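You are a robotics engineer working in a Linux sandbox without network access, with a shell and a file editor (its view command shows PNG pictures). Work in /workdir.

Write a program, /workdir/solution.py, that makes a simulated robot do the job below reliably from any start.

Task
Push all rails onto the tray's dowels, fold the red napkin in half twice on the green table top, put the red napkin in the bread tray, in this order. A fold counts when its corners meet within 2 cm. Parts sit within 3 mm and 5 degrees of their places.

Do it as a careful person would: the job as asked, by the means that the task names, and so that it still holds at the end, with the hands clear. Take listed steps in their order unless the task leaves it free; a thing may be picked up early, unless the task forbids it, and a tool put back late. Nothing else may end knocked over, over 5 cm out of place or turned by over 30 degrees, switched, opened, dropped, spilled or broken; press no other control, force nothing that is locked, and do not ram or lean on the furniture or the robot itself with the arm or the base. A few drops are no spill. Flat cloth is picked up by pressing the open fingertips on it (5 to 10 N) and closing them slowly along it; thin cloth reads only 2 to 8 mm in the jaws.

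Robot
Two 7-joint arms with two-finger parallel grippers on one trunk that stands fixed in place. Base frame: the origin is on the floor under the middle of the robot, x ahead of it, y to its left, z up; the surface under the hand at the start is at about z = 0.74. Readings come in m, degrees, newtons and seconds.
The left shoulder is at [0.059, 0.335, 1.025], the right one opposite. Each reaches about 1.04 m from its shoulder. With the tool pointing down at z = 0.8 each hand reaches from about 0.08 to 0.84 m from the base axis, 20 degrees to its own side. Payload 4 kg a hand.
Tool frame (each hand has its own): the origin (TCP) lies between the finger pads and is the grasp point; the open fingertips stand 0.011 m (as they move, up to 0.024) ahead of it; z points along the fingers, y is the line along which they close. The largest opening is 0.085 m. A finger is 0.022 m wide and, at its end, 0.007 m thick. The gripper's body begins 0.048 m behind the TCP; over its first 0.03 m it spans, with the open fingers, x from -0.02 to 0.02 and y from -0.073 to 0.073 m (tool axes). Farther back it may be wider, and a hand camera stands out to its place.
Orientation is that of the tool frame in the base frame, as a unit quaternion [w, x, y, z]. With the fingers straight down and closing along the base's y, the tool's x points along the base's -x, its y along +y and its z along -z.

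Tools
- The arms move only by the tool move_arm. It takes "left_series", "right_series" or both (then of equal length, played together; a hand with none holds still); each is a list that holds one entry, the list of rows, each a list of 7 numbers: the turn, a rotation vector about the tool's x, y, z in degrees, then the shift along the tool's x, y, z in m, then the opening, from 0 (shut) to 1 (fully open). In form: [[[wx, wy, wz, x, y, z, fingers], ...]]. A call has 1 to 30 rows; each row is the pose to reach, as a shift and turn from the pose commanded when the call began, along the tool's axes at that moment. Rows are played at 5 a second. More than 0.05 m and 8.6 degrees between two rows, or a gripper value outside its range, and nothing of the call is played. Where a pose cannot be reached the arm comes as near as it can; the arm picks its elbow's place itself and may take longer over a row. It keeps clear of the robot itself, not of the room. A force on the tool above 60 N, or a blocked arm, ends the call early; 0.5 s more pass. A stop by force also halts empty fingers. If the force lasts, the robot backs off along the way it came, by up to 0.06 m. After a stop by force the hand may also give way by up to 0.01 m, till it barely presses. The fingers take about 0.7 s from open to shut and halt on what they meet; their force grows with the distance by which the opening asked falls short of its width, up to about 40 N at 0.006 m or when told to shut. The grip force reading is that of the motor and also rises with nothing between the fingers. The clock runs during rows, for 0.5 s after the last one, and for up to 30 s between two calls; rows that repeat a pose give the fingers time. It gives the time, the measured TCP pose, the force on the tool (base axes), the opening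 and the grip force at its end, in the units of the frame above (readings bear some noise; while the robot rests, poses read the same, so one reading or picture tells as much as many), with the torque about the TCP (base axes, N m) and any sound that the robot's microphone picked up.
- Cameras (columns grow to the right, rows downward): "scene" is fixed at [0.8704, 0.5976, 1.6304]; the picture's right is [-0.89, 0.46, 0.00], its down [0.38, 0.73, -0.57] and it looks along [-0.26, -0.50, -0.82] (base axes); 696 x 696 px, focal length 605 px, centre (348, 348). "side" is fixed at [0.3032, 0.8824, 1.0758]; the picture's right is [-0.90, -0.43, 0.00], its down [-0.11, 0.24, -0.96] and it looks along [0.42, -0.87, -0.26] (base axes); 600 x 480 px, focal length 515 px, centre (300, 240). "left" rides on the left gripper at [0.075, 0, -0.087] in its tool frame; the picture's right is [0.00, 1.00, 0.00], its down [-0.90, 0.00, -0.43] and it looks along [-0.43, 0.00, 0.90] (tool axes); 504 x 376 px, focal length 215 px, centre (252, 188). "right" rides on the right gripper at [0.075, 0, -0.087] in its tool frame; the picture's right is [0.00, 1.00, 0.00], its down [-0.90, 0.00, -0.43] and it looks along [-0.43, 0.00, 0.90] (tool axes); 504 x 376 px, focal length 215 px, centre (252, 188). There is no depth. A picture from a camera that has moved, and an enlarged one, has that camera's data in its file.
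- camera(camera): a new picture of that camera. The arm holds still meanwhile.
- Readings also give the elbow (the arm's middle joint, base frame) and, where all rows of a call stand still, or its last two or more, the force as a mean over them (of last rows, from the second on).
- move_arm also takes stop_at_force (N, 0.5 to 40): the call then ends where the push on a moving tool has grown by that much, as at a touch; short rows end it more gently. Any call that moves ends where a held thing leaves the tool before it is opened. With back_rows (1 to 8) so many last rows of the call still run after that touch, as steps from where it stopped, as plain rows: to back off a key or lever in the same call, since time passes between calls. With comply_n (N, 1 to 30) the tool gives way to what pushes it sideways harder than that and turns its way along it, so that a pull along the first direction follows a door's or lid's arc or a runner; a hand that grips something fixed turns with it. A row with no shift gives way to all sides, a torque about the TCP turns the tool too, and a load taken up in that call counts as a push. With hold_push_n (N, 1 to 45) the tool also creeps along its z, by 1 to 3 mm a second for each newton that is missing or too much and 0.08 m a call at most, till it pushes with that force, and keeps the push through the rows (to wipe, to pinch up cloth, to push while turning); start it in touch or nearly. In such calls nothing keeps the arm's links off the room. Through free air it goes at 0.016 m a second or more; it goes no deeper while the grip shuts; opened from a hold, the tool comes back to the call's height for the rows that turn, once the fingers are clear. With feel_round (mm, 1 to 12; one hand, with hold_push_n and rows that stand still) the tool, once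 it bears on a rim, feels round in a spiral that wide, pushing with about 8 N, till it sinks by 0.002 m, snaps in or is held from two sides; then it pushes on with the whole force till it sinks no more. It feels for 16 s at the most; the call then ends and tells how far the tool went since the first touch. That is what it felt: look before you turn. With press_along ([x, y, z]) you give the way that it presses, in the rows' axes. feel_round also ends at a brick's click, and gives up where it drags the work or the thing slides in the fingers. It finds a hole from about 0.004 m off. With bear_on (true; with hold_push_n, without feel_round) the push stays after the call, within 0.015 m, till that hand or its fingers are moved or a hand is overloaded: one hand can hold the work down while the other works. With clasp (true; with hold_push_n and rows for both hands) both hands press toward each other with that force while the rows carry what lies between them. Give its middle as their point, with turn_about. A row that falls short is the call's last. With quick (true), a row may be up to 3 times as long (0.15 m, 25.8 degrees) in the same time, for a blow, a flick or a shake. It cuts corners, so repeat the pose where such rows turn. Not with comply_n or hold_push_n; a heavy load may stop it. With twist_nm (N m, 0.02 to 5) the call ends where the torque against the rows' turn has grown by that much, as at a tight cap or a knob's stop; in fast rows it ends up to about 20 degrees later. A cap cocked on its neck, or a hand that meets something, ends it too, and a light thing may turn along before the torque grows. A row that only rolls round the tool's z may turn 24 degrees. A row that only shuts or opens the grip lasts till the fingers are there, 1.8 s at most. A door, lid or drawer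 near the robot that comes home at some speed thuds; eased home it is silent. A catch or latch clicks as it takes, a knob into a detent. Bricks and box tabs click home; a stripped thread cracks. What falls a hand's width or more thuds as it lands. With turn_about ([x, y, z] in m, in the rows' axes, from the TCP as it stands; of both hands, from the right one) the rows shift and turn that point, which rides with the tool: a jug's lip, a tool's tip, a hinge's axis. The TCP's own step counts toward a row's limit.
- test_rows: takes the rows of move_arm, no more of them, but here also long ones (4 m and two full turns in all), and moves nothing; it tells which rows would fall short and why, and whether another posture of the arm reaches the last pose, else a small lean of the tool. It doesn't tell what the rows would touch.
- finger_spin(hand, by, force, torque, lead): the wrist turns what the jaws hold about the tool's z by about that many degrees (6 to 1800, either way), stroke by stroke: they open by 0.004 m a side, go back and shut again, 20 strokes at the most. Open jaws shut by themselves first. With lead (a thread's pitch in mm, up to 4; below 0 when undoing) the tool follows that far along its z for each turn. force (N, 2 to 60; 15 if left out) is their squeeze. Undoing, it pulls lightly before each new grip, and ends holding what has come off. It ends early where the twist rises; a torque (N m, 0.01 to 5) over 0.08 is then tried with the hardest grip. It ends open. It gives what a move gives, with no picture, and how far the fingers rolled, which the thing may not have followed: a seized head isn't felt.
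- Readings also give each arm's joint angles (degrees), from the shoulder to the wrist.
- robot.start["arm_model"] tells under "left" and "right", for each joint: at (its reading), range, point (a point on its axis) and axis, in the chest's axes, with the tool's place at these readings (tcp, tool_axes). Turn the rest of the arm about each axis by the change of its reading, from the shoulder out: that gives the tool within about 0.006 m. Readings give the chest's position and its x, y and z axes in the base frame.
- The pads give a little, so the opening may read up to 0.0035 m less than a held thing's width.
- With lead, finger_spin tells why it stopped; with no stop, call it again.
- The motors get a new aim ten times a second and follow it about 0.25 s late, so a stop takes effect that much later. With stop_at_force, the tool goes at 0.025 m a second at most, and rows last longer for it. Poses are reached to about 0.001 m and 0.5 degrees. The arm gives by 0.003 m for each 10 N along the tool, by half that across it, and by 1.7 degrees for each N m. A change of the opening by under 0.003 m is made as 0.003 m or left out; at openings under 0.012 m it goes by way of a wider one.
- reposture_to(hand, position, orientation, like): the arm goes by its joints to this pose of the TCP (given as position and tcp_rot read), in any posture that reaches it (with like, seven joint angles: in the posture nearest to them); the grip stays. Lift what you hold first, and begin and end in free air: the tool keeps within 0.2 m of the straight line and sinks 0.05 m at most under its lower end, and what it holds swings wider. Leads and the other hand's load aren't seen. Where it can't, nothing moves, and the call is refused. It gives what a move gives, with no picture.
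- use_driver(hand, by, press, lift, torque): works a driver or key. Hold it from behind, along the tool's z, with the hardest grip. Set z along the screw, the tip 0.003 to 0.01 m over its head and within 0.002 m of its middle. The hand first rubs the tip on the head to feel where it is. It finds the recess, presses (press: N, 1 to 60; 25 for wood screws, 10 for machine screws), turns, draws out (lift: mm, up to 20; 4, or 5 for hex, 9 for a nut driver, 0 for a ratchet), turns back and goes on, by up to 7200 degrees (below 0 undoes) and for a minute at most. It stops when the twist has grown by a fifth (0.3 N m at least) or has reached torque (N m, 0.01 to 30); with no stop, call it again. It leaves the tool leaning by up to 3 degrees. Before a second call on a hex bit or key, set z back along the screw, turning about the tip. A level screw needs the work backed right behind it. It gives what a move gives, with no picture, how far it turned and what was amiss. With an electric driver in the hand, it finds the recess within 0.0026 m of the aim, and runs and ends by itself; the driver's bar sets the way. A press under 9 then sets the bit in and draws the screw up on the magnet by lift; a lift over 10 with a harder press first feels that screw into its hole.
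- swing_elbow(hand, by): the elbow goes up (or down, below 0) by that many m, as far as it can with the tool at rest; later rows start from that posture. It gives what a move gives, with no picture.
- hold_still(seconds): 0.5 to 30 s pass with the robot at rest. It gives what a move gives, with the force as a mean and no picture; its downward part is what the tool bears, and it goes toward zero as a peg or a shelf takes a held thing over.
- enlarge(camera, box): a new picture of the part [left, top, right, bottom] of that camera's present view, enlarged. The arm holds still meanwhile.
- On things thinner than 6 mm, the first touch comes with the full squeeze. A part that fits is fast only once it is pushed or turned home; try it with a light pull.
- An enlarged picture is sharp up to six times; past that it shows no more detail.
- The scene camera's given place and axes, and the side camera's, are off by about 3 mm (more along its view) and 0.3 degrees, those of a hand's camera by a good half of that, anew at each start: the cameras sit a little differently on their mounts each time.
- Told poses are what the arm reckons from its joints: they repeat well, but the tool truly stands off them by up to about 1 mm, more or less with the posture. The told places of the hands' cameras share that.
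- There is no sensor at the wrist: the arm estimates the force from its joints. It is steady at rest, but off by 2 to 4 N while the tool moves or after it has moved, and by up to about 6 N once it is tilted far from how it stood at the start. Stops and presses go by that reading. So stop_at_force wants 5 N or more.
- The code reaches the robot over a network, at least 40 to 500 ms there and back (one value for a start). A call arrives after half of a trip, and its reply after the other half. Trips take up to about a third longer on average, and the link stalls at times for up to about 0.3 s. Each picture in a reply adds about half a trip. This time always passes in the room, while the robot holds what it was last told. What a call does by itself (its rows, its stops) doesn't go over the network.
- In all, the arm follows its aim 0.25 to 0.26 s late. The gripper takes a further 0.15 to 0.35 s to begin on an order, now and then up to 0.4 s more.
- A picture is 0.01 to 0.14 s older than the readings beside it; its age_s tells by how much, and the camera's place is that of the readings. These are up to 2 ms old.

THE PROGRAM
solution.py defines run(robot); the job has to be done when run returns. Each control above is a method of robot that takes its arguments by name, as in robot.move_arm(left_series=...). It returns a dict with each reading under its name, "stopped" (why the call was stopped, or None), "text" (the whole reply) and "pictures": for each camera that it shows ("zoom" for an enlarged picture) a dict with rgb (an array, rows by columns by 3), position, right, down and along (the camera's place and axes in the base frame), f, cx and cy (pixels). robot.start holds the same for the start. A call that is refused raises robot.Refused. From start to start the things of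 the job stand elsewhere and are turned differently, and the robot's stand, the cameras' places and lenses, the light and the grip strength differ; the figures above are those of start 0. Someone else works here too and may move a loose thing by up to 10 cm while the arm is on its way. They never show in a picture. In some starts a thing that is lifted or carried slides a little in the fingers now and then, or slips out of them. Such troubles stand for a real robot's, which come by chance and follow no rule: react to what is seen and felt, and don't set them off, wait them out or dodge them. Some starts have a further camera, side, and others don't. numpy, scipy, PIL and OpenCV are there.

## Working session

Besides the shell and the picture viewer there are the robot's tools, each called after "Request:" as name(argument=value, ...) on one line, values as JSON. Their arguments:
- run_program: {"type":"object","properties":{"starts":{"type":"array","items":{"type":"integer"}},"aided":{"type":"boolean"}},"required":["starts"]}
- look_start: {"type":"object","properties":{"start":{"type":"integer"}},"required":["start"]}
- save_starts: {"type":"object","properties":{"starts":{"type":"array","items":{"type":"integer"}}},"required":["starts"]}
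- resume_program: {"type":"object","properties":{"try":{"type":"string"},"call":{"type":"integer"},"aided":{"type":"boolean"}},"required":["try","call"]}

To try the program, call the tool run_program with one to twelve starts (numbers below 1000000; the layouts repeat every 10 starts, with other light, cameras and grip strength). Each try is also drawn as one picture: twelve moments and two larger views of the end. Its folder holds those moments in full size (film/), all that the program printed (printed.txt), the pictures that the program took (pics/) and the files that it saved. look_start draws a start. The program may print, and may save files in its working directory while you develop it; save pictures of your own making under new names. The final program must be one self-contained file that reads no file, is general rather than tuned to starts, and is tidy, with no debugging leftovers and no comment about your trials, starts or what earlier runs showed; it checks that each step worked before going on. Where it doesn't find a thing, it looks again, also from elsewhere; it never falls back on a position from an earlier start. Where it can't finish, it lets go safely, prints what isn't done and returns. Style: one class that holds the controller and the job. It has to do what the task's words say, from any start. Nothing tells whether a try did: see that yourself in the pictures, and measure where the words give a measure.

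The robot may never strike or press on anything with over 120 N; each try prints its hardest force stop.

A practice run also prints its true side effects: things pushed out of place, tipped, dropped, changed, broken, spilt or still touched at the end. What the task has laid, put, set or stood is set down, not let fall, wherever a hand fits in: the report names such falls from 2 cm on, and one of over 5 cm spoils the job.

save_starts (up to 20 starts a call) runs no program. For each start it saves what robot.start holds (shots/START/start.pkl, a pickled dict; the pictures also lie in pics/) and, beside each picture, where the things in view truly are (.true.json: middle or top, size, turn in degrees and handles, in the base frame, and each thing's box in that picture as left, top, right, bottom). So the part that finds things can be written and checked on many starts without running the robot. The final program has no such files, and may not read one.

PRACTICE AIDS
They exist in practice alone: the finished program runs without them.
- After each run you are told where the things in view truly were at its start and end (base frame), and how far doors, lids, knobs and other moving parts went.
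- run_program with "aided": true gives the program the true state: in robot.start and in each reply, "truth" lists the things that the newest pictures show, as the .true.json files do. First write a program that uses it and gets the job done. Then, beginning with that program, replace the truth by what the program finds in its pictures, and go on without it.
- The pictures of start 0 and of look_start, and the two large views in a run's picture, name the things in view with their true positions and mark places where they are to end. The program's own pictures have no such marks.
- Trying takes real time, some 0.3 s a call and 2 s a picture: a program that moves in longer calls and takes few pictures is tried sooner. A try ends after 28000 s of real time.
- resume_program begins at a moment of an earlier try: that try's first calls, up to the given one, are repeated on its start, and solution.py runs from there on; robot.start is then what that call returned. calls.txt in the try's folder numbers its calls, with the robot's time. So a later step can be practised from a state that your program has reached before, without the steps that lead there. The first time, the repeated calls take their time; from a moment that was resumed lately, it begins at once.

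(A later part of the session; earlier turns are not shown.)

```bash
cd /workdir && cat src/a_head.py src/b_motion.py src/c_vision.py
```

```text
"""Build the bread tray, fold the napkin twice and lay it in the tray."""
from collections import namedtuple
from itertools import combinations, permutations

import cv2
import numpy as np
from scipy.ndimage import uniform_filter1d
from scipy.spatial.transform import Rotation

Pose = namedtuple("Pose", "p R")
Way = namedtuple("Way", "p R opening", defaults=(None, None, None))
Rail = namedtuple("Rail", "kind pose standing")
Box = namedtuple("Box", "size inside outside middle", defaults=(np.zeros(3),))
Corner = namedtuple("Corner", "p inward fit pattern", defaults=(0.0, 0.0))

HANDS = ("left", "right")
SIDE = {"left": 1.0, "right": -1.0}
UP = np.array([0.0, 0.0, 1.0])
SLIPPED = "left the tool"

# The robot (m).
SHOULDER = {hand: np.array([0.059, 0.335 * SIDE[hand], 1.025]) for hand in HANDS}
WRIST = 0.31            # from the TCP back to the wrist
REACH = 0.712           # from the shoulder to the wrist, the elbow still bent
JAW = 0.085
TIP = 0.0245            # from the TCP to the shut fingertips

# The parts (m). The tray's x runs along it, toward the end with the divider.
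RAIL_SIZE = {"short": np.array([0.234, 0.016, 0.03]), "long": np.array([0.328, 0.016, 0.03])}
RAIL_HOLE = {"short": 0.085, "long": 0.12}
TRAY_SIZE = np.array([0.33, 0.27, 0.01])
TRAY_TOP = 0.012
DOWEL = 0.024
SLOTS = {
    "far": ("short", 0.156, 0.0),
    "divider": ("short", 0.085, 0.0),
    "near": ("short", -0.156, 0.0),
    "right": ("long", 0.0, -0.126),
    "left": ("long", 0.0, 0.126),
}
TRAY_INSIDE = -0.035    # the middle of the napkin's compartment, along the tray
RAIL_LEAN = 30.0        # degrees; the hand's camera then looks about straight down

# The napkin (m). A hem's frame lies in the middle of an edge, its x pointing into the cloth.
NAPKIN = 0.325
SHAPES = {              # after so many folds: the least and the most along a hem, and across it
    0: ((0.3, 0.35), (0.175, 0.345)),
    1: ((0.14, 0.178), (0.172, 0.345)),
    2: ((0.14, 0.185), (0.135, 0.18)),
}
SHEAR = np.array([-0.002, -0.005, 0.0])     # from the outline of a doubled hem to its corners' middle
STRIPE = 0.013          # from an edge to the first stripe, give or take 0.003
STRIPE_PITCH = 0.0295
OVERHANG = (0.016, 0.018, 0.02)     # after so many folds: how far a hem can stand out unsupported
DRAPE = (               # x and y of the far hand, and the napkin's turn, out over the edge and back
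    (0.23, 0.08, 20), (0.16, 0.1, 40), (0.11, 0.11, 60), (0.015, 0.11, 60), (0.015, 0.11, 60),
    (0.21, 0.11, 60), (0.24, 0.09, 40), (0.25, 0.06, 20), (0.25, 0.02, 0),
)
TWIST_LAG = 3.5         # degrees by which a long strip lags behind the fingertips that turn it
EMPTY = 0.0005          # jaws that read less hold no cloth

# The map of the table: rows along x, columns along y.
MAP_ORIGIN = np.array([0.3, -1.0])
MAP_SHAPE = (440, 1000)
CELL = 0.002


class Setback(Exception):
    """A step did not work; it may be tried again."""


def unit(v):
    return np.asarray(v, float) / max(np.linalg.norm(v), 1e-9)


def wrap(angle, period=360.0):
    return (angle + period / 2) % period - period / 2


def level(heading):
    """The level unit vector with this heading."""
    return np.array([np.cos(np.radians(heading)), np.sin(np.radians(heading)), 0.0])


def heading_of(v):
    return float(np.degrees(np.arctan2(v[1], v[0])))


def turn(axis, degrees):
    return Rotation.from_rotvec(np.asarray(axis, float) * degrees, degrees=True).as_matrix()


def rotvec(R):
    return Rotation.from_matrix(R).as_rotvec(degrees=True)


def tool(heading, lean=0.0, toward=None):
    """A tool that points down, its camera on the side of `heading`, its tip leaning `toward`."""
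    toward = heading if toward is None else toward
    return turn(level(toward - 90), lean) @ turn(UP, heading) @ np.diag([1.0, -1.0, -1.0])


def swing_and_heading(R):
    """A tool's orientation as its tilt from straight down (rotation vector) and its heading."""
    axis = np.cross(-UP, R[:, 2])
    swing = unit(axis) * np.degrees(np.arctan2(np.linalg.norm(axis), -R[2, 2]))
    return swing, heading_of(turn(swing, -1) @ R[:, 0])


def compose(a, b):
    return Pose(a.p + a.R @ b.p, a.R @ b.R)


def inverse(a):
    return Pose(-a.R.T @ a.p, a.R.T)


def shifted(frame, x, y=0.0):
    return Pose(frame.p + frame.R @ [x, y, 0], frame.R)


def hem_between(left, right):
    """The frame of the hem between two corners."""
    return Pose((left + right) / 2, turn(UP, heading_of(left - right) - 90))


def project(view, points):
    """Pixel places (the first pixel's middle is at 0, 0) of points in the base frame."""
    d = np.asarray(points, float) - view["position"]
    depth = np.maximum(d @ view["along"], 1e-3)
    return np.stack([view["cx"] - 0.5 + view["f"] * (d @ view["right"]) / depth,
                     view["cy"] - 0.5 + view["f"] * (d @ view["down"]) / depth], -1)


def sample(image, uv):
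    """An image's values at a 2-D array of pixel places; zero outside it."""
    uv = np.clip(uv, -1e4, 1e4).astype(np.float32)
    return cv2.remap(np.asarray(image, np.float32), uv[..., 0], uv[..., 1], cv2.INTER_LINEAR)


def disc(radius):
    return cv2.getStructuringElement(cv2.MORPH_ELLIPSE, (2 * int(radius) + 1,) * 2)


def morph(mask, operation, radius):
    return cv2.morphologyEx(mask.astype(np.uint8), operation, disc(radius)) > 0


def largest(mask):
    """The largest connected part of a mask."""
    count, labels, stats, _ = cv2.connectedComponentsWithStats(mask.astype(np.uint8))
    return labels == 1 + np.argmax(stats[1:, cv2.CC_STAT_AREA]) if count > 1 else mask > 0


def cells(points):
    """Map places (column, row) of points in the base frame."""
    return ((np.asarray(points)[..., :2] - MAP_ORIGIN) / CELL)[..., ::-1]


def box_points(pose, length, width):
    """The four corners of a level rectangle."""
    signs = np.array([[1, 1, 0], [1, -1, 0], [-1, -1, 0], [-1, 1, 0]])
    return pose.p + (signs * [length / 2, width / 2, 0]) @ pose.R.T


def footprint(pose, length, width):
    mask = np.zeros(MAP_SHAPE, np.uint8)
    cv2.fillConvexPoly(mask, np.round(cells(box_points(pose, length, width))).astype(np.int32), 1)
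    return mask > 0


def silhouette(view, pose, size):
    """The pixels that a box covers."""
    corners = np.vstack([box_points(pose, *size[:2]) + side * size[2] / 2 * pose.R[:, 2]
                         for side in (-1, 1)])
    hull = cv2.convexHull(np.round(np.clip(project(view, corners), -1e4, 1e4)).astype(np.int32))
    return cv2.fillConvexPoly(np.zeros(view["rgb"].shape[:2], np.uint8), hull, 1) > 0


class Job:
    """The controller and the job."""

    def __init__(self, robot):
        self.robot = robot
        self.now = robot.start
        self.aim = {hand: self.pose(hand) for hand in HANDS}
        self.opening = {hand: min(1.0, self.gap(hand) / JAW) for hand in HANDS}
        self.table_z = 0.74
        self.table = np.zeros(MAP_SHAPE, bool)
        self.table_colour = {}
        self.mount = {}
        self.calibrated = set()
        self.tray = None
        self.tray_home = None
        self.seated = []
        self.carried = None
        self.bench = None
        self.napkin = None
        self.cover = None
        self.draped = False
        self.folds = None
        self.hold = {}
        rows, columns = np.indices(MAP_SHAPE)
        self.grid = np.stack([MAP_ORIGIN[0] + rows * CELL, MAP_ORIGIN[1] + columns * CELL,
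                              np.zeros(MAP_SHAPE)], -1)

    # ------------------------------------------------------------------ motion

    def pose(self, hand):
        w, x, y, z = self.now[hand + "_tcp_rot"]
        return Pose(np.array(self.now[hand + "_position"], float),
                    Rotation.from_quat([x, y, z, w]).as_matrix())

    def gap(self, hand):
        return self.now[hand + "_finger_gap"]

    @staticmethod
    def spare_reach(hand, p, R):
        """How much farther from the shoulder the wrist could be at this pose."""
        return REACH - np.linalg.norm(p - WRIST * R[:, 2] - SHOULDER[hand], axis=-1)

    def plan(self, paths, step, rows):
        """Poses and openings, row by row, along each hand's ways. The wrist never winds up."""
        state, plans = {}, {hand: [] for hand in paths}
        for hand in paths:
            swing, heading = swing_and_heading(self.aim[hand].R)
            wrist = -SIDE[hand] * self.now[hand + "_joint angles"][6]
            state[hand] = np.r_[self.aim[hand].p, swing, wrist + wrap(heading - wrist),
                                self.opening[hand]]
        for leg in range(max(map(len, paths.values()))):
            goals, count = {}, rows
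            for hand, ways in paths.items():
                way = ways[leg] if leg < len(ways) else Way()
                goal = goals[hand] = state[hand].copy()
                if way.p is not None:
                    goal[:3] = way.p
                if way.R is not None:
                    goal[3:6], goal[6] = swing_and_heading(way.R)
                if way.opening is not None:
                    goal[7] = way.opening
                change = goal - state[hand]
                angle = np.linalg.norm(change[3:6]) + abs(change[6])
                count = max(count, int(np.ceil(np.linalg.norm(change[:3]) / step - 1e-6)),
                            int(np.ceil(angle / 8.4 - 1e-6)))
            for hand in paths:
                for s in np.linspace(state[hand], goals[hand], count + 1)[1:]:
                    plans[hand].append((Pose(s[:3], turn(s[3:6], 1) @ tool(s[6])), s[7]))
            state = goals
        return plans

    def play(self, paths, step=0.045, rows=1, settle=0, **options):
        """Move hands through their ways together. True if `stop_at_force` met something."""
        plans = {hand: plan + plan[-1:] * settle
                 for hand, plan in self.plan(paths, step, rows).items()}
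        while any(plans.values()):
            series = {hand: [[*map(float, rotvec(self.aim[hand].R.T @ pose.R)),
                              *map(float, self.aim[hand].R.T @ (pose.p - self.aim[hand].p)),
                              float(np.clip(opening, 0, 1))] for pose, opening in plan[:30]]
                      for hand, plan in plans.items()}
            count = min(next((i for i, row in enumerate(part) if np.linalg.norm(row[:3]) > 170),
                             len(part)) for part in series.values())
            try:
                self.now = self.robot.move_arm(
                    **{hand + "_series": [part[:count]] for hand, part in series.items()}, **options)
            except self.robot.Refused as refusal:
                raise Setback(str(refusal)) from None
            stopped, short = self.now["stopped"], "out of reach" in self.now["text"]
            for hand, plan in plans.items():
                self.aim[hand], self.opening[hand] = plan[count - 1]
                if stopped or short or "hold_push_n" in options:
                    self.aim[hand] = self.pose(hand)
                del plan[:count]
            if stopped and "stop_at_force" in options and "as much as was asked" in stopped:
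                return True
            if stopped and ("feel_round" not in options or SLIPPED in stopped):
                raise Setback(stopped)
            if short:
                break
        return False

    def move(self, hand, p=None, R=None, opening=None, **options):
        return self.play({hand: [Way(p, R, opening)]}, **options)

    def shift(self, hand, by, **options):
        return self.move(hand, self.aim[hand].p + by, **options)

    def travel(self, paths, **options):
        """Move through free air and make sure that the hands arrive."""
        for _ in range(3):
            self.play(paths, **options)
            short = {}
            for hand, ways in paths.items():
                goal = Pose(*(next((way[i] for way in ways[::-1] if way[i] is not None),
                                   self.aim[hand][i]) for i in (0, 1)))
                there = self.pose(hand)
                if (np.linalg.norm(there.p - goal.p) > 0.004
                        or np.linalg.norm(rotvec(there.R.T @ goal.R)) > 1.5):
                    self.aim[hand] = there
                    short[hand] = [Way(*goal)]
            if not short:
                return
            paths = short
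        raise Setback("the %s hand does not get to its place" % " and ".join(paths))

    def trim(self, hand, goal, tolerance=0.0004):
        """Bring the measured pose onto the goal, in free air."""
        for _ in range(3):
            there, aim = self.pose(hand), self.aim[hand]
            if (np.linalg.norm((goal.p - there.p) * [1, 1, 0.4]) < tolerance
                    and np.linalg.norm(rotvec(there.R.T @ goal.R)) < 0.25):
                return
            self.move(hand, aim.p + goal.p - there.p, goal.R @ there.R.T @ aim.R,
                      step=0.02, settle=1)

    def rise(self, hand, height):
        """The way straight up to a height above the table, if the hand is lower."""
        p = self.aim[hand].p
        return Way(np.r_[p[:2], max(p[2], self.table_z + height)])

    # ------------------------------------------------------------------ vision

    def look(self, camera, box=None):
        """A new picture, or an enlarged part of one, with its materials told apart."""
        if box is None:
            picture = self.robot.camera(camera=camera)["pictures"][camera]
        else:
            picture = self.robot.enlarge(camera=camera, box=box)["pictures"]["zoom"]
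        view = self.classify(camera, picture)
        view["gripper"] = np.zeros(view["light"].shape, bool)
        if camera in HANDS:
            axes = ("right", "down", "along")
            told = Pose(view["position"], np.stack([view[axis] for axis in axes], 1))
            there = self.pose(camera)
            eye = compose(there, self.mount.setdefault(camera, compose(inverse(there), told)))
            view.update(zip(axes, eye.R.T), position=eye.p)
            finger = self.gap(camera) / 2 + 0.009
            for middle, size in (((0, finger, -0.02), (0.026, 0.022, 0.065)),
                                 ((0, finger + 0.025, -0.053), (0.04, 0.065, 0.045)),
                                 ((0, 0.0, -0.067), (0.044, 0.08, 0.04))):
                for mirror in ([1, 1, 1], [1, -1, 1]):
                    part = compose(there, Pose(np.multiply(middle, mirror), np.eye(3)))
                    view["gripper"] |= silhouette(view, part, size)
        return view

    def calibrate(self, hand):
        """Correct the place of a hand's camera by where it sees the wide open fingers' pads.

        Their dark inner faces are set off by a light strip along the camera's side.
        """
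        view, there = self.look(hand, [118, 150, 386, 350]), self.pose(hand)
        (x, y, z), spread = np.eye(3) * 0.001, np.linspace(-1, 1, 8)[:, None]
        face, side = 43 * y, (14 * spread - 9.5) * z
        edges = [(face + 11.5 * x + side, 0.5 * y, -0.5 * x), (face - 11.5 * x + side, -x, x),
                 (face + 11.5 * x + (3 + 2 * spread) * y - 27 * z, 0.5 * z, -0.5 * z),
                 (face + 11.5 * z + 6 * spread * x, z, -z)]
        pairs = [np.vstack([(edge[0] + edge[i]) * [1, mirror, 1] for edge in edges for mirror in (1, -1)])
                 for i in (1, 2)]
        shift = np.zeros(3)
        for step in (0.001, 0.0002):
            shifts = shift + step * (np.indices((17, 17, 17)).reshape(3, -1).T - 8)
            light, dark = (sample(view["light"], project(view, there.p + (points + shifts[:, None])
                                                         @ there.R.T)) for points in pairs)
            scores = np.tanh((light - dark) / 0.4).mean(1)
            shift = shifts[np.argmax(scores)]
        if scores.max() > 0.5:
            self.mount[hand].p[:] -= shift
            self.calibrated.add(hand)

    def classify(self, camera, picture):
        """Masks of table, rails, tray and napkin, by their colours relative to the table's."""
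        view = dict(picture, camera=camera, rgb=np.asarray(picture["rgb"], np.float32))
        for key in ("position", "right", "down", "along"):
            view[key] = np.asarray(picture[key], float)
        logs = np.log(cv2.GaussianBlur(view["rgb"], (0, 0), 1.0) + 4)
        colour = np.dstack([logs[..., 0] - logs[..., 1], logs[..., 1] - logs[..., 2], logs.mean(2)])
        greenish = (colour[..., 0] < -0.02) & (colour[..., 1] - colour[..., 0] > 0.22)
        greenish = morph(greenish & (colour[..., 2] > np.log(25)), cv2.MORPH_OPEN, 3)
        if greenish.mean() > 0.04:
            self.table_colour[camera] = np.median(colour[greenish], axis=0)
        red, yellow, light = np.moveaxis(
            colour - self.table_colour.get(camera, np.array([-0.17, 0.19, 4.3])), 2, 0)
        view["light"] = light
        view["green"] = (red < 0.12) & (yellow - red > -0.17) & (light > -1.3)
        view["redness"] = red - 1.2 * yellow
        scale = view["f"] / max(view["position"][2] - self.table_z, 0.1)
        view["napkin"] = morph(morph(view["redness"] > 0.78, cv2.MORPH_OPEN, 1),
                               cv2.MORPH_CLOSE, np.clip(0.005 * scale, 2, 14))
        wood = (red > 0.25) & ~view["napkin"]
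        view["tray"] = wood & (yellow - 0.9 * red + 0.1 * light > -0.25) & (yellow > 0.05)
        view["rail"] = wood & ~view["tray"] & (yellow > -0.2) & (red - 0.5 * light > 0.42)
        view["backdrop"] = view["green"] | view["tray"]
        view["coloured"] = view["backdrop"] | view["napkin"]
        return view

    def mapped(self, views, name, height):
        """For each cell of the map, how many views show that material at that height."""
        points = self.grid + (self.table_z + height) * UP
        return sum((sample(view[name], project(view, points)) > 0.5).astype(np.int32)
                   for view in views)

    def map_table(self, views):
        """Widen the known table top by what these views show of it."""
        green = morph(self.mapped(views, "green", 0.0) > 0, cv2.MORPH_OPEN, 8)
        known = largest(morph(green | self.table, cv2.MORPH_CLOSE, 15)) & (green | self.table)
        if known.any():
            hull = cv2.convexHull(cv2.findNonZero(known.astype(np.uint8)))
            self.table = cv2.fillConvexPoly(np.zeros(MAP_SHAPE, np.uint8), hull, 1) > 0

    def inside_table(self, points):
        """How far points lie inside the table's edge."""
        depth = cv2.distanceTransform(self.table.astype(np.uint8), cv2.DIST_L2, 5) * CELL
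        return sample(depth, cells(points).reshape(1, -1, 2)).reshape(np.shape(points)[:-1])

    def find_rectangles(self, evidence, sizes, least, limit, headings=range(-90, 90, 2)):
        """Rectangles (name, pose) that cover the positive cells of a map and end where they do."""
        found = []
        rows, columns = np.nonzero(evidence > 0)
        if len(rows) < 50:
            return found
        centre = np.array([columns.max() + columns.min(), rows.max() + rows.min()]) / 2
        half = int(np.hypot(np.ptp(rows), np.ptp(columns)) / 2) + 20
        offsets = np.arange(-half, half + 1)
        candidates = []
        for heading in headings:
            along, across = level(heading)[1::-1], level(heading + 90)[1::-1]
            matrix = np.c_[along, across, centre - half * (along + across)]
            turned = cv2.warpAffine(evidence.astype(np.float32), matrix, (len(offsets),) * 2,
                                    flags=cv2.INTER_LINEAR | cv2.WARP_INVERSE_MAP)
            for name, (length, width) in sizes.items():
                n, m = int(length / CELL) // 2, max(int(width / CELL) // 2 - 1, 1)
                ends, sides = cv2.blur(turned, (9, 2 * m + 1)), cv2.blur(turned, (2 * n - 1, 3))
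                score = (cv2.blur(turned, (2 * n - 1, 2 * m + 1))
                         - 0.25 * np.maximum(np.roll(ends, n + 6, 1), np.roll(ends, -n - 6, 1))
                         - 0.05 * (np.roll(sides, m + 5, 0) + np.roll(sides, -m - 5, 0)))
                peaks = (score > least) & (score >= cv2.dilate(score, np.ones((9, 31))))
                for row, column in zip(*np.nonzero(peaks)):
                    place = MAP_ORIGIN + CELL * (matrix @ [column, row, 1])[::-1]
                    candidates.append((score[row, column], name,
                                       Pose(np.r_[place, self.table_z], turn(UP, heading))))
        taken = np.zeros(MAP_SHAPE, bool)
        for _, name, pose in sorted(candidates, key=lambda c: -c[0])[:400]:
            area = footprint(pose, *sizes[name])
            if len(found) < limit and taken[area].mean() < 0.25:
                found.append((name, pose))
                taken |= footprint(pose, sizes[name][0], sizes[name][1] + 0.008)
        return found

    @staticmethod
    def outline(view, pose, box):
        """Points (body frame) on a box's outline in a view, their edges' directions and sides."""
        eye, half = pose.R.T @ (view["position"] - pose.p) - box.middle, box.size / 2
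        points, directions, sides = [], [], []
        for axis, a, b in ((0, 1, 2), (1, 0, 2), (2, 0, 1)):
            places = np.linspace(-1, 1, max(int(box.size[axis] / 0.004), 7))
            for i, j in ((-1, -1), (-1, 1), (1, -1), (1, 1)):
                if (i * eye[a] > half[a]) != (j * eye[b] > half[b]):
                    edge = np.zeros((len(places), 3))
                    edge[:, axis] = places * max(half[axis] - 0.003, half[axis] / 2)
                    edge[:, a], edge[:, b] = i * half[a], j * half[b]
                    points.append(edge + box.middle)
                    directions.append(np.tile(np.eye(3)[axis], (len(places), 1)))
                    sides.append(np.full(len(places), min(2 * axis + (i > 0), 4)))
        return np.vstack(points), np.vstack(directions), np.concatenate(sides)

    def edge_offsets(self, view, pose, box, radius):
        """Where a view shows a box's outline: points, pixel normals, offsets, edge numbers."""
        points, directions, numbers = self.outline(view, pose, box)
        world = pose.p + points @ pose.R.T
        uv = project(view, world)
        tangent = project(view, world + 0.001 * directions @ pose.R.T) - uv
        tangent /= np.maximum(np.linalg.norm(tangent, axis=1, keepdims=True), 1e-9)
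        normal = tangent[:, ::-1] * [1, -1]
        middle = project(view, pose.p + pose.R @ box.middle)
        normal *= np.sign(np.sum(normal * (uv - middle), 1, keepdims=True))
        scale = view["f"] / max(np.median((world - view["position"]) @ view["along"]), 0.05)
        reach = int(max(radius * scale, 2) * 2) + 9
        steps = np.arange(-reach, reach + 1) / 2
        lines = uv[:, None] + normal[:, None] * steps[:, None]

        def profile(image):
            return sum(sample(image, lines + tangent[:, None] * k) for k in (-1, 0, 1)) / 3

        index = np.arange(9, len(steps) - 9)
        inner, outer = (cv2.blur(profile(view[name]), (5, 1)) for name in (box.inside, box.outside))
        score = inner[:, index - 5] + outer[:, index + 5]
        score += 0.2 * (inner[:, index - 2] + outer[:, index + 2])
        best = np.argmax(score - 0.1 * np.abs(steps[index]) / steps[-1], axis=1)
        each = np.arange(len(uv))
        rgb = profile(view["rgb"])[each[:, None], index[best][:, None] + np.arange(-8, 9)]
        first, last = rgb[:, 1:4].mean(1), rgb[:, -4:-1].mean(1)
        contrast = np.maximum(np.sum((first - last) ** 2, 1), 1.0)
        share = np.einsum("nkc,nc->nk", rgb[:, 3:-3] - last[:, None], first - last)
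        share = np.clip(share / contrast[:, None], 0, 1)
        offsets = steps[index[best]] - 2.75 + 0.5 * share.sum(1)
        good = score[each, best] > 1.75
        return points[good], normal[good], offsets[good], numbers[good]

    def fit_body(self, views, pose, boxes, freedom, radius, marks=()):
        """Fit a body of boxes to its outline. `freedom`: how far it may shift (m) and turn (degrees).

        `marks` are (view, point in the body's frame, pixel place). Gives the pose and, for the
        sides -y, +y, -x and +x, how much edge the best view confirms, in the first box's edges.
        """
        freedom = np.asarray(freedom, float) + 1e-7
        moved, support = np.zeros(6), np.zeros(4)
        nudges = np.eye(6) * np.r_[[1e-4] * 3, [1e-2] * 3]

        def stepped(change):
            return compose(pose, Pose(change[:3], turn(change[3:], 1)))

        for search in (radius, radius / 2, min(radius / 3, 0.003), 0.0015):
            parts = [(view, *map(np.concatenate, zip(*(self.edge_offsets(view, pose, box, search)
                                                       for box in boxes)))) for view in views]
            for view, point, uv in marks:
                miss = uv - project(view, pose.p + pose.R @ point)
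                parts.append((view, np.tile(point, (16, 1)), np.tile(np.eye(2), (8, 1)),
                              np.tile(miss, 8), np.full(16, 4)))
            slopes, offsets = [], np.concatenate([part[3] for part in parts])
            if len(offsets) < 8:
                return pose, np.zeros(4)
            for view, points, normals, _, _ in parts:
                before = project(view, pose.p + points @ pose.R.T)
                slopes.append(np.stack([
                    np.sum((project(view, q.p + points @ q.R.T) - before) * normals, 1)
                    for q in map(stepped, nudges)], 1) / nudges.sum(0))
            slopes, change = np.vstack(slopes), np.zeros(6)
            for spread in (20.0, 5.0, 2.0, 1.0, 0.6, 0.6):
                weights = 1 / (1 + ((offsets - slopes @ change) / spread) ** 2) ** 2
                weighted = slopes.T * weights
                change = np.linalg.solve(weighted @ slopes + np.diag(freedom ** -2),
                                         weighted @ offsets - moved / freedom ** 2)
            fits = np.abs(offsets - slopes @ change) < 1.2
            pose, moved, support = stepped(change), moved + change, np.zeros(4)
            totals = np.maximum(boxes[0].size[[0, 0, 1, 1]] // 0.004, 7)
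            for part, kept in zip(parts, np.split(fits, np.cumsum([len(p[3]) for p in parts]))):
                support = np.maximum(support, np.bincount(part[4][kept], minlength=5)[:4] / totals)
        return pose, support

    def find_hole(self, view, pose, place, search):
        """The pixel place of a rail's hole near `place` along its top, or None."""
        pitch = 0.00025
        along, across = np.meshgrid(place + np.arange(-search - 0.008, search + 0.008, pitch),
                                    np.arange(-0.0065, 0.0066, pitch), indexing="ij")
        points = pose.p + np.stack([along, across, np.full_like(along, 0.015)], -1) @ pose.R.T
        uv = project(view, points)
        seen = sample(np.ones(view["light"].shape), uv) > 0.99
        if seen.mean() < 0.3:
            return None
        grey = sample(view["rgb"][..., 0], uv)
        usual = np.percentile(grey[seen], 60)
        dark = np.clip((0.85 - grey / usual) / 0.3, 0, 1) * seen
        score = (cv2.filter2D(dark, -1, disc(15) / disc(15).sum())
                 - cv2.blur(dark, (41, 81)))[:, dark.shape[1] // 2]
        score[:28] = score[-28:] = 0
        row = int(np.argmax(score))
        weights = dark * (np.hypot(along - along[row, 0], across) < 0.0062)
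        if score[row] < 0.35 or not seen[row - 22:row + 23].all():
            return None
        return project(view, np.tensordot(weights, points, 2) / weights.sum())
```

```bash
cd /workdir && sed -n 1,420p src/e_cloth.py
```

```text
    # ------------------------------------------------------------------ seeing the napkin

    @staticmethod
    def cloth_at(view, points):
        """At a 2-D array of points: 1 where a view shows cloth, -1 where none, 0 where it is blind."""
        return sample(np.where(view["gripper"], 0, 2 * view["napkin"] - 1), project(view, points))

    def view_napkin(self):
        """A picture from straight above the napkin's near edge; notes the cells that it covers."""
        for aside in (0.0, 0.0, -0.2, 0.0, 0.2, 0.0, 0.0):
            if self.napkin is None:
                views = self.survey(aside)
            else:
                hand, other = HANDS if self.napkin[1] > 0.12 else HANDS[::-1]
                above = np.r_[min(self.napkin[0], 0.7) - 0.012, self.napkin[1], self.table_z + 0.275]
                self.travel({hand: [self.rise(hand, 0.13), Way(above, tool(0, 25), 1.0)],
                             other: self.lookout(other)}, settle=1)
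                views = [self.look(hand)]
            cloth = morph(self.mapped(views, "napkin", 0.003) > 0, cv2.MORPH_OPEN, 2)
            self.cover = largest(cloth & morph(self.table, cv2.MORPH_DILATE, 25))
            points, expected = self.grid[self.cover], self.napkin
            self.napkin = np.r_[points[:, 0].min(), points[:, 1].mean()] if len(points) > 1000 else None
            if (expected is not None and self.napkin is not None
                    and (np.abs(self.napkin - expected) < [0.025, 0.06]).all()):
                return views[0]
        raise Setback("the napkin is not in view")

    def measure_bench(self):
        """The frame in which the napkin is worked: on the table's near edge, clear of the tray."""
        self.travel({"left": self.lookout("left"),
                     "right": [self.rise("right", 0.13),
                               Way(np.array([0.49, 0.0, self.table_z + 0.25]), tool(0, 25), 1.0)]}, settle=1)
        view = self.look("right")
        x, y = np.meshgrid(np.arange(0.4, 0.65, 0.0005), np.arange(-0.1, 0.35, 0.005))
        green = sample(view["green"], project(view, np.stack([x, y, np.full_like(x, self.table_z)], -1)))
        step = np.diff(cv2.blur(cv2.blur(green, (21, 1)), (21, 1)), axis=1)
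        clear = step.max(1) > 0.04
        x, y = x[0, np.argmax(step, axis=1)][clear], y[clear, 0]
        if len(x) < 15:
            raise Setback("the table's edge cannot be made out")
        line = cv2.fitLine(np.float32(np.c_[x, y] * 1000), cv2.DIST_HUBER, 0, 0.01, 0.01).ravel()
        slope, y = line[0] / line[1], max(0.0, box_points(self.tray, *TRAY_SIZE[:2])[:, 1].max() + 0.21)
        self.bench = Pose(np.array([line[2] / 1000 + slope * (y - line[3] / 1000), y, self.table_z]),
                          turn(UP, -np.degrees(np.arctan(slope))))

    def fit_corner(self, view, point, inward, search):
        """The square corner near a point; `inward` is the heading of its bisector.

        Tells how well the outline fits, and how well the stripes of one of the napkin's own corners.
        """
        point = np.r_[point[:2], self.table_z + 0.002]
        for step, swing in ((search / 6, 4.0), (0.001, 1.5)):
            along, off = np.meshgrid(np.linspace(0.004, 0.036, 9), np.array([-3, -1.2, 1.2, 3]) * step)
            marks = np.stack([np.r_[along, off], np.r_[off, along], np.zeros((8, 9))], -1).reshape(-1, 3)
            places = point + step * np.c_[np.indices((13, 13)).reshape(2, -1).T - 6, np.zeros(169)]
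            headings = inward + swing * np.arange(-4, 5)
            cloth = self.cloth_at(view, np.vstack([places[:, None] + marks @ turn(UP, heading - 45).T
                                                   for heading in headings]))
            scores = (cloth * np.sign(marks[:, :2].min(1))).mean(1)
            best = int(np.argmax(scores))
            point, inward = places[best % 169], headings[best // 169]
        inside = np.stack([*np.meshgrid(*[np.arange(0.002, 0.052, 0.001)] * 2), np.zeros((50, 50))], -1)
        stripes = np.exp(-(wrap(inside[..., :2] - STRIPE, STRIPE_PITCH) / 0.003) ** 2).max(-1)
        redness = sample(view["redness"], project(view, point + inside @ turn(UP, inward - 45).T))
        pattern = cv2.matchTemplate(-redness, np.float32(stripes[4:-4, 4:-4]), cv2.TM_CCOEFF_NORMED).max()
        return Corner(point, inward, scores[best], pattern)

    def trace_outline(self):
        """Points round the napkin; for each, the share of cloth about it and the heading to that cloth."""
        ring = max(cv2.findContours(self.cover.astype(np.uint8), cv2.RETR_EXTERNAL, cv2.CHAIN_APPROX_NONE)[0],
                   key=len)[:, 0]
        kernel, offsets = disc(10) / disc(10).sum(), np.indices((21, 21)) - 10
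        share, x, y = (cv2.filter2D(np.float32(self.cover), -1, kernel * weight)[ring[:, 1], ring[:, 0]]
                       for weight in (1, *offsets))
        points = self.grid[ring[:, 1], ring[:, 0]] + self.table_z * UP
        return points, share, np.degrees(np.arctan2(y, x))

    def outline_tips(self, bluntest):
        """The places where the napkin's outline stands out, the sharpest first."""
        points, share, inward = self.trace_outline()
        tips = []
        for i in np.argsort(share):
            if share[i] < bluntest and all(np.linalg.norm(points[i] - tip.p) > 0.025 for tip in tips):
                tips.append(Corner(points[i], inward[i]))
        return tips

    def own_corners(self, view):
        """The napkin's own corners that lie flat and free, the clearest first."""
        corners = (self.fit_corner(view, tip.p, tip.inward, 0.012) for tip in self.outline_tips(0.42))
        return sorted((corner for corner in corners if corner.fit > 0.8 and corner.pattern > 0.52),
                      key=lambda corner: -corner.pattern)

    def hem_likeness(self, view, points, inward):
        """Along the outline, how clearly the stripe that borders a hem runs beside it."""
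        depths = np.arange(0.003, 0.031, 0.001)
        lines = points[:, None] + 0.002 * UP + depths[:, None] * np.array([*map(level, inward)])[:, None]
        redness = uniform_filter1d(sample(view["redness"], project(view, lines)), 17, axis=0, mode="wrap")
        stripe = redness[:, np.abs(depths - STRIPE + 0.001) < 0.005].min(1)
        flanks = np.minimum(redness[:, :4].max(1), redness[:, depths > STRIPE + 0.009].min(1))
        return np.clip((flanks - stripe - 0.05) / 0.2, 0, 1)

    def hem_ends(self, view, corner):
        """Along both hems from a corner: the length that is seen, and the tip in which it ends."""
        points, share, inward = self.trace_outline()
        likeness = self.hem_likeness(view, points, inward) - np.clip(5 * (share - 0.6), 0, 1)
        start = np.argmin(np.linalg.norm(points - corner.p, axis=1))
        for sense in (1, -1):
            walk = (start + sense * np.arange(0, len(points) // 2, 3)) % len(points)
            steps = np.r_[0, np.linalg.norm(np.diff(points[walk], axis=0), axis=1)]
            notches = np.maximum.accumulate(np.maximum(share[walk] - 0.6, 0))
            merit = np.cumsum(steps * (likeness[walk] - 0.12)) - 0.15 * share[walk] - 0.3 * notches
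            if self.half_open():
                merit -= np.abs((points[walk] - corner.p) @ turn(UP, corner.inward - 45))[:, :2].min(1)
            fitting = (np.cumsum(steps) < NAPKIN) & (np.linalg.norm(points[walk] - corner.p, axis=1) > 0.14)
            if fitting.any():
                i = walk[fitting][np.argmax(merit[fitting])]
                yield merit[fitting].max(), corner, Corner(points[i], inward[i])

    def half_open(self):
        return self.cover.sum() * CELL ** 2 > 0.42 * NAPKIN ** 2

    def lies_open(self, view):
        """Whether the napkin lies spread out, with both corners of its near hem flat and free."""
        ends = self.next_hem(0)
        corners = [] if ends is None else self.own_corners(view)
        return bool(corners) and all(min(np.linalg.norm(corner.p - end) for corner in corners) < 0.02
                                     for end in ends)

    def next_hem(self, folds):
        """The left and right end of the hem to grip next; None unless the shape fits so many folds."""
        points = self.grid[self.cover][:, :2]
        rectangle = cv2.minAreaRect(np.float32(points))
        box, hems = np.c_[cv2.boxPoints(rectangle), np.full(4, self.table_z)], []
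        for ends in permutations(box, 2):
            hem = hem_between(*ends)
            size = np.linalg.norm(ends[0] - ends[1]), 2 * hem.R[:, 0] @ (box.mean(0) - hem.p)
            if (all(least < side < most for side, (least, most) in zip(size, SHAPES[folds]))
                    and len(points) * CELL ** 2 > 0.85 * np.prod(size) and (folds == 1 or hem.R[0, 0] > 0.7)):
                hems.append(ends)
        return max(hems, key=lambda ends: hem_between(*ends).R[:, 0] @ level(20), default=None)

    def check_cloth(self, hand, point):
        """Make sure, by a hand's camera, that the cloth about a point still lies as it was seen."""
        near = np.linalg.norm(self.grid[..., :2] - point[:2], axis=-1) < 0.055
        seen = self.cloth_at(self.look(hand), self.grid[near][None] + (self.table_z + 0.004) * UP)[0]
        parts = morph(self.cover, cv2.MORPH_ERODE, 2), ~morph(self.cover, cv2.MORPH_DILATE, 4)
        inside, outside = (seen[part[near]].sum() / max(np.abs(seen[part[near]]).sum(), 1) for part in parts)
        if inside < 0.45 or outside > -0.8:
            raise Setback("the napkin is no longer where it was seen")

    # ------------------------------------------------------------------ handling the napkin

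    @staticmethod
    def hem_ways(frame, hold, places):
        """Ways for hands that hold a hem, through places: its x and z in a frame, lean, opening."""
        def way(grip, x, z, lean, opening=None):
            R = frame.R @ turn([0, -1, 0], lean) @ grip.R
            return Way(frame.p + frame.R @ (grip.p + [x, 0, z]) - TIP * R[:, 2], R, opening)

        return {hand: [way(grip, *place) for place in places] for hand, grip in hold.items()}

    def carry(self, frame, places, **options):
        """Move the held hem through places, and make sure that it is still held."""
        self.travel(self.hem_ways(frame, self.hold, places), **options)
        if min(map(self.gap, self.hold)) < EMPTY:
            raise Setback("the napkin has " + SLIPPED)

    def release(self, frame, places, **options):
        paths, self.hold = self.hem_ways(frame, self.hold, places), {}
        self.play(paths, **options)
        self.napkin = frame.p[:2] + [places[0][0], 0]

    def touch(self, hand, depth):
        """Lower fingertips that are within `depth` of the cloth until they bear on it."""
        if not self.shift(hand, -(depth + 0.01) * UP, step=0.005, stop_at_force=6):
            raise Setback("the fingers felt nothing under them")

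    def pinch_pose(self, hand, corner):
        """The pose that pinches a corner across its bisector, leaning as little as reach allows."""
        heading = 135 * SIDE[hand] + wrap(corner.inward + 45 * SIDE[hand])
        if heading * SIDE[hand] > 150:
            heading -= 180 * SIDE[hand]
        spot = corner.p + 0.022 * level(corner.inward)
        for lean in (0, 15, -15, 30, -30, 40, -40) if spot[0] > self.bench.p[0] + 0.015 else ():
            R = tool(heading, lean)
            p = spot - TIP * R[:, 2]
            if self.spare_reach(hand, p + 0.075 * UP, R) > 0:
                return Pose(p, R)
        return None

    def pinch(self, plan):
        """Press the open fingertips on each hand's corner, then close them slowly along the cloth."""
        poses = {hand: self.pinch_pose(hand, corner) for hand, corner in plan.items()}
        self.travel({hand: [self.rise(hand, 0.11), Way(poses[hand].p + 0.075 * UP, poses[hand].R, 0.55)]
                     if hand in plan else self.lookout(hand) for hand in HANDS}, settle=1)
        for hand, corner in plan.items():
            self.check_cloth(hand, corner.p)
            clear = 0.05 if self.inside_tray(corner.p, 0.04) else 0.018
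            self.move(hand, poses[hand].p + clear * UP)
            self.touch(hand, clear)
        for hand, (_, R) in poses.items():
            self.move(hand, opening=0.0, rows=10, hold_push_n=8, press_along=[*map(float, -R[2])])
            if self.gap(hand) < EMPTY:
                raise Setback("the pinch caught no cloth")
            heading = 135 if R[:, 0] @ level(plan[hand].inward) < 0 else -45
            self.hold[hand] = Pose(np.zeros(3), tool(heading * SIDE[hand], 10, -90 * SIDE[hand]))

    def hang(self):
        """Hang the napkin from its pinched corners, and draw it taut between them."""
        half = min(0.1, np.linalg.norm(np.ptp([self.aim[hand].p for hand in self.hold], axis=0)) / 2)
        for hand, grip in self.hold.items():
            grip.p[:] = 0.02, half * SIDE[hand], 0
        self.play({hand: [Way(self.aim[hand].p + 0.12 * UP)] for hand in self.hold}, step=0.04)
        self.carry(self.bench, [(0.04, 0.34, 0)], step=0.04, settle=1)
        if len(self.hold) == 2:
            before = self.aim["left"].p - self.aim["right"].p
            self.play({hand: [Way(self.aim[hand].p + (0.152 - half) * SIDE[hand] * self.bench.R[:, 1])]
                       for hand in HANDS}, step=0.005, stop_at_force=6)
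            self.aim = {hand: self.pose(hand) for hand in HANDS}
            gained = (self.aim["left"].p - self.aim["right"].p - before) @ self.bench.R[:, 1]
            for hand, grip in self.hold.items():
                grip.p[1] += SIDE[hand] * (gained - 0.014) / 2

    def draw_in(self):
        """Hang the held hem before the table and draw the cloth in over the edge, which lays it flat."""
        self.carry(self.bench, [(0.0, 0.38, 0), (-0.11, 0.38, 0)], step=0.035, settle=2)
        self.carry(self.bench, [(-0.11, 0.2, 10), (0.047, 0.19, 15), (0.147, 0.17, 20), (0.28, 0.11, 30)],
                   step=0.035)

    def lay_out(self):
        """Lay the hanging napkin out at full length and let go of it."""
        x, lean = (0.32, 30) if len(self.hold) == 2 else (0.37, 40)
        self.draw_in()
        self.carry(self.bench, [(x, 0.02, lean)], step=0.03)
        self.release(self.bench, [(x, 0.02, lean, 0.5), (x - 0.02, 0.1, lean)], rows=3)
        self.napkin = self.bench.p[:2] + [0.1, 0]

    def pinch_plans(self, view):
        """Corners for the hands to hang the napkin from, those most likely to open it first."""
        def apart(pair):
            return np.abs(pair[0].p - pair[1].p)

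        corners, tips = self.own_corners(view), self.outline_tips(0.52)
        hems = [hem for corner in corners for hem in self.hem_ends(view, corner)]
        pairs = [*sorted(combinations(corners, 2), key=lambda pair: max(pair[0].p[0], pair[1].p[0])),
                 *(hem[1:] for hem in sorted(hems, key=lambda hem: -hem[0])),
                 *sorted(combinations(tips[:6], 2), key=lambda pair: apart(pair)[0] - 2 * apart(pair)[1])]
        plans = [dict(zip(HANDS, sorted(pair, key=lambda corner: -corner.p[1]))) for pair in pairs
                 if apart(pair)[1] > max(0.125, 0.8 * apart(pair)[0])
                 and np.linalg.norm(apart(pair)) < NAPKIN + 0.012]
        plans += [{HANDS[int(corner.p[1] < 0)]: corner} for corner in corners + tips]
        return [plan for plan in plans if all(self.pinch_pose(*item) for item in plan.items())]

    def spread(self, view, attempt):
        """Pinch the napkin up, hang it and lay it out."""
        plans = self.pinch_plans(view)
        if not plans:
            raise Setback("the napkin lies out of reach")
        self.pinch(plans[attempt // 2 % len(plans)])
        self.hang()
        self.lay_out()
        self.draped = False

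    def press(self, places, R, opening):
        """Set each hand's fingertips down on its place on the napkin."""
        self.travel({hand: [self.rise(hand, 0.1), Way(places[hand] + 0.08 * UP, R, opening),
                            Way(places[hand] + 0.045 * UP)]
                     if hand in places else self.lookout(hand) for hand in HANDS})
        for hand in places:
            self.touch(hand, 0.03)

    def slide(self, paths):
        """Slide the pressing fingertips level through ways, and lift them off."""
        for hand, ways in paths.items():
            z = self.aim[hand].p[2] - 0.002
            ways[:] = [Way(np.r_[p[:2], z], R) for p, R, _ in (Way(self.aim[hand].p), *ways)]
        self.play(paths, step=0.015, settle=1)
        self.play({hand: [Way(self.aim[hand].p + 0.07 * UP)] for hand in paths})

    def drag(self, hem, x):
        """Press on the napkin and slide it until its hem lies along the table's edge, x inside it."""
        goal = shifted(self.bench, x)
        angle = wrap(heading_of(goal.R[:, 0]) - heading_of(hem.R[:, 0]))
        if self.folds == 0:
            places, opening = {hand: shifted(hem, 0.06, 0.12 * SIDE[hand]).p for hand in HANDS}, 0.5
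        else:
            ahead = 0.06 if x < 0 else NAPKIN / 2 / self.folds
            places, opening = {HANDS[int(hem.p[1] < 0.03)]: shifted(hem, ahead).p}, 1.0
        if self.folds == 1:
            angle += np.clip(angle, -TWIST_LAG, TWIST_LAG)
        R = tool(-angle / 2, 10)
        self.press(places, R, opening)
        parts = np.linspace(0, angle, int(abs(angle) / 8) + 2)[int(self.folds == 0):]
        self.slide({hand: [Way(compose(goal, compose(inverse(hem), self.aim[hand])).p, turn(UP, part) @ R)
                           for part in parts] for hand in places})
        self.napkin = goal.p[:2]

    def drape(self, view):
        """Slide a side that is folded in over the table's edge, where it falls open, and back.

        False unless the napkin lies half open, in reach, and with just one free corner at the front.
        """
        corners = [corner for corner in self.own_corners(view) if 15 < abs(wrap(corner.inward)) < 75]
        if len(corners) != 1 or not self.half_open():
            return False
        corner, = corners
        side, R = -1 if wrap(corner.inward) < 0 else 1, tool(0, 25)
        frame = Pose(np.r_[corner.p[:2], self.table_z], turn(UP, corner.inward - 45 * side))
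        near, far, apart = HANDS[side > 0], HANDS[side < 0], np.array([0.15, 0.13 * side, 0])
        spots = {near: shifted(frame, 0.04, 0.04 * side).p, far: shifted(frame, 0.19, 0.17 * side).p}
        places = {hand: spot - TIP * R[:, 2] * [1, 1, 0] for hand, spot in spots.items()}
        if (sample(self.cover, cells([list(spots.values())])).min() < 1
                or self.spare_reach(far, places[far] + 0.08 * UP, R) < 0):
            return False
        self.draped = True
        self.press(places, R, 0.0)
        paths = {near: [], far: []}
        for x, y, angle in DRAPE:
            p = shifted(self.bench, x, 0.03 + y * side).p
            paths[far].append(Way(p))
            paths[near].append(Way(p - self.bench.R @ turn(UP, angle * side) @ apart))
        self.slide(paths)
        self.napkin = self.bench.p[:2] + [0.06, 0.03]
        return True

    def scoop(self, hem, width, grips, splay):
        """Grip an overhanging hem by its faces: one finger lifts it, the other closes on it from above.

        `grips` gives each hand's place along the hem.
        """
        def jaws(x, z, opening):
            """The place that puts the lower fingertip at x and z."""
            across, back = opening * JAW / 2, 0.013 * opening ** 2
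            return x + (across + back) * np.sqrt(0.5), z + (across - back) * np.sqrt(0.5), 45, opening

        middle = compose(inverse(self.bench), hem).p[1]
        hold = {hand: Pose(np.array([0, middle + y, 0]), tool(90 * SIDE[hand], -splay))
                for hand, y in grips.items()}
        paths = self.hem_ways(self.bench, hold, [jaws(-0.035, 0.06, 0.9)])
        self.travel({hand: [self.rise(hand, 0.11), *paths[hand]] if hand in hold else self.lookout(hand)
                     for hand in HANDS}, settle=1)
        for hand in hold:
            self.check_cloth(hand, hem.p + SIDE[hand] * width / 2 * hem.R[:, 1])
        self.travel(self.hem_ways(self.bench, hold, [jaws(-0.03, -0.03, 0.9)]))
        under = [jaws(x, z, 0.9) for x, z in ((-0.001, -0.03), (-0.001, -0.002), (0.003, 0.003))]
        self.play(self.hem_ways(self.bench, hold, under), step=0.012, settle=1)
        self.play(self.hem_ways(self.bench, hold, [jaws(0.003, 0.003, opening)
                                                   for opening in np.linspace(0.75, 0, 6)]), settle=1)
        if min(map(self.gap, hold)) < 2 * EMPTY:
            raise Setback("the jaws did not close on the hem")
        frame = compose(inverse(hem), self.bench)
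        self.hold = {hand: compose(frame, Pose(grip.p + [0.003, 0, 0], grip.R)) for hand, grip in hold.items()}
        self.carry(hem, [(0.0, 0.04, 45)], step=0.02)

    def lower_hem(self, guess, width, search):
        """The frame of the hem that lies on the table below the held one, by both hands' cameras."""
        corners = [self.fit_corner(self.look(hand), guess.p + SIDE[hand] * width / 2 * guess.R[:, 1],
                                   heading_of(guess.R[:, 0]) - 45 * SIDE[hand], search) for hand in HANDS]
        if (min(corner.fit for corner in corners) < 0.5
                or abs(np.linalg.norm(corners[0].p - corners[1].p) - width) > 0.02):
            raise Setback("the lower edge does not lie flat")
        return hem_between(*(np.r_[corner.p[:2], self.table_z] for corner in corners))

    def fold(self, hem, width):
        """Hang the napkin from a hem, lay its lower half down and bring the hem onto the lower edge.

        The way back follows the line on which the upper layer hangs slack and drags nothing.
        """
        splay = 17 if self.folds else -150 * self.bench.p[1]
        self.scoop(hem, width, {hand: SIDE[hand] * (width / 2 - 0.024) for hand in HANDS}, splay)
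        self.carry(self.bench, [(0.017, 0.2, 25)], step=0.04)
        self.draw_in()
        lower = shifted(self.bench, 0.06)
        self.carry(lower, [(0.135, 0.15, 10)], step=0.025, settle=1)
        lower = self.lower_hem(lower, width, 0.042)
        self.carry(lower, [(0.115, 0.145, 25), (0.065, 0.095, 35)], step=0.025, settle=1)
        lower = self.lower_hem(lower, width, 0.021)
        lower = Pose(lower.p + lower.R @ SHEAR * self.folds, lower.R)
        low = 0.019 if self.folds else 0.016
        self.carry(lower, [(0.05, 0.078, 45), (0.016, 0.042, 45), (0.004, low, 45)], step=0.015, settle=1)
        self.release(lower, [(0.004, low, 45, 0.17)] * 3 + [(-0.036, low + 0.012, 45), (-0.041, 0.1, 45)],
                     step=0.015)
        self.view_napkin()
        ends = self.next_hem(self.folds + 1)
        if ends is None or np.ptp(self.grid[self.cover] @ lower.R[:, 0]) > NAPKIN / 2 + 0.011:
            raise Setback("the fold's corners do not meet")
        self.folds += 1

    def compartment(self):
        """The frame on the floor of the napkin's compartment, its x away from the robot."""
        return Pose(self.tray.p + self.tray.R @ [TRAY_INSIDE, 0, TRAY_SIZE[2] / 2],
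                    turn(UP, wrap(heading_of(self.tray.R[:, 0]), 180)))

    def inside_tray(self, points, margin):
        frame = self.compartment()
        return (np.abs((points - frame.p) @ frame.R)[..., :2] < np.add([0.111, 0.116], margin)).all(-1)

    def lies_in_tray(self, view):
        """Whether a view from above shows the napkin in its compartment, and still folded."""
        if not self.on_tray(np.r_[self.napkin, self.table_z]):
            return False
        self.track_tray([view], 0.02)
        points = self.grid[largest(self.mapped([view], "napkin", TRAY_TOP + 0.004) > 0)]
        sides = cv2.minAreaRect(np.float32(points[:, :2]))[1]
        return self.inside_tray(points, 0.02).mean() > 0.95 and 0.125 < min(sides) and max(sides) < 0.19

    def lay_packet(self, frame):
        """Lay the hanging, folded napkin down about a frame's origin and let go of it.

        The hand comes down upright: the bend below the jaws keeps the corners from curling under.
        """
        self.carry(frame, [(0.062, 0.2, 15), (0.062, 0.15, 15)], step=0.04, settle=1)
        self.carry(frame, [(0.017, 0.11, 12), (-0.022, 0.064, 0), (-0.048, 0.025, 0)], step=0.012)
        self.carry(frame, [(-0.073, 0.018, 32)], settle=1)
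        self.release(frame, [(-0.073, 0.018, 32, 0.25)] * 3 + [(-0.11, 0.078, 32)], step=0.015)

    def put_in_tray(self, hem, width):
        self.scoop(hem, width, {"right": 0.0}, 0)
        self.carry(hem, [(0.08, 0.21, 15)], step=0.035)
```

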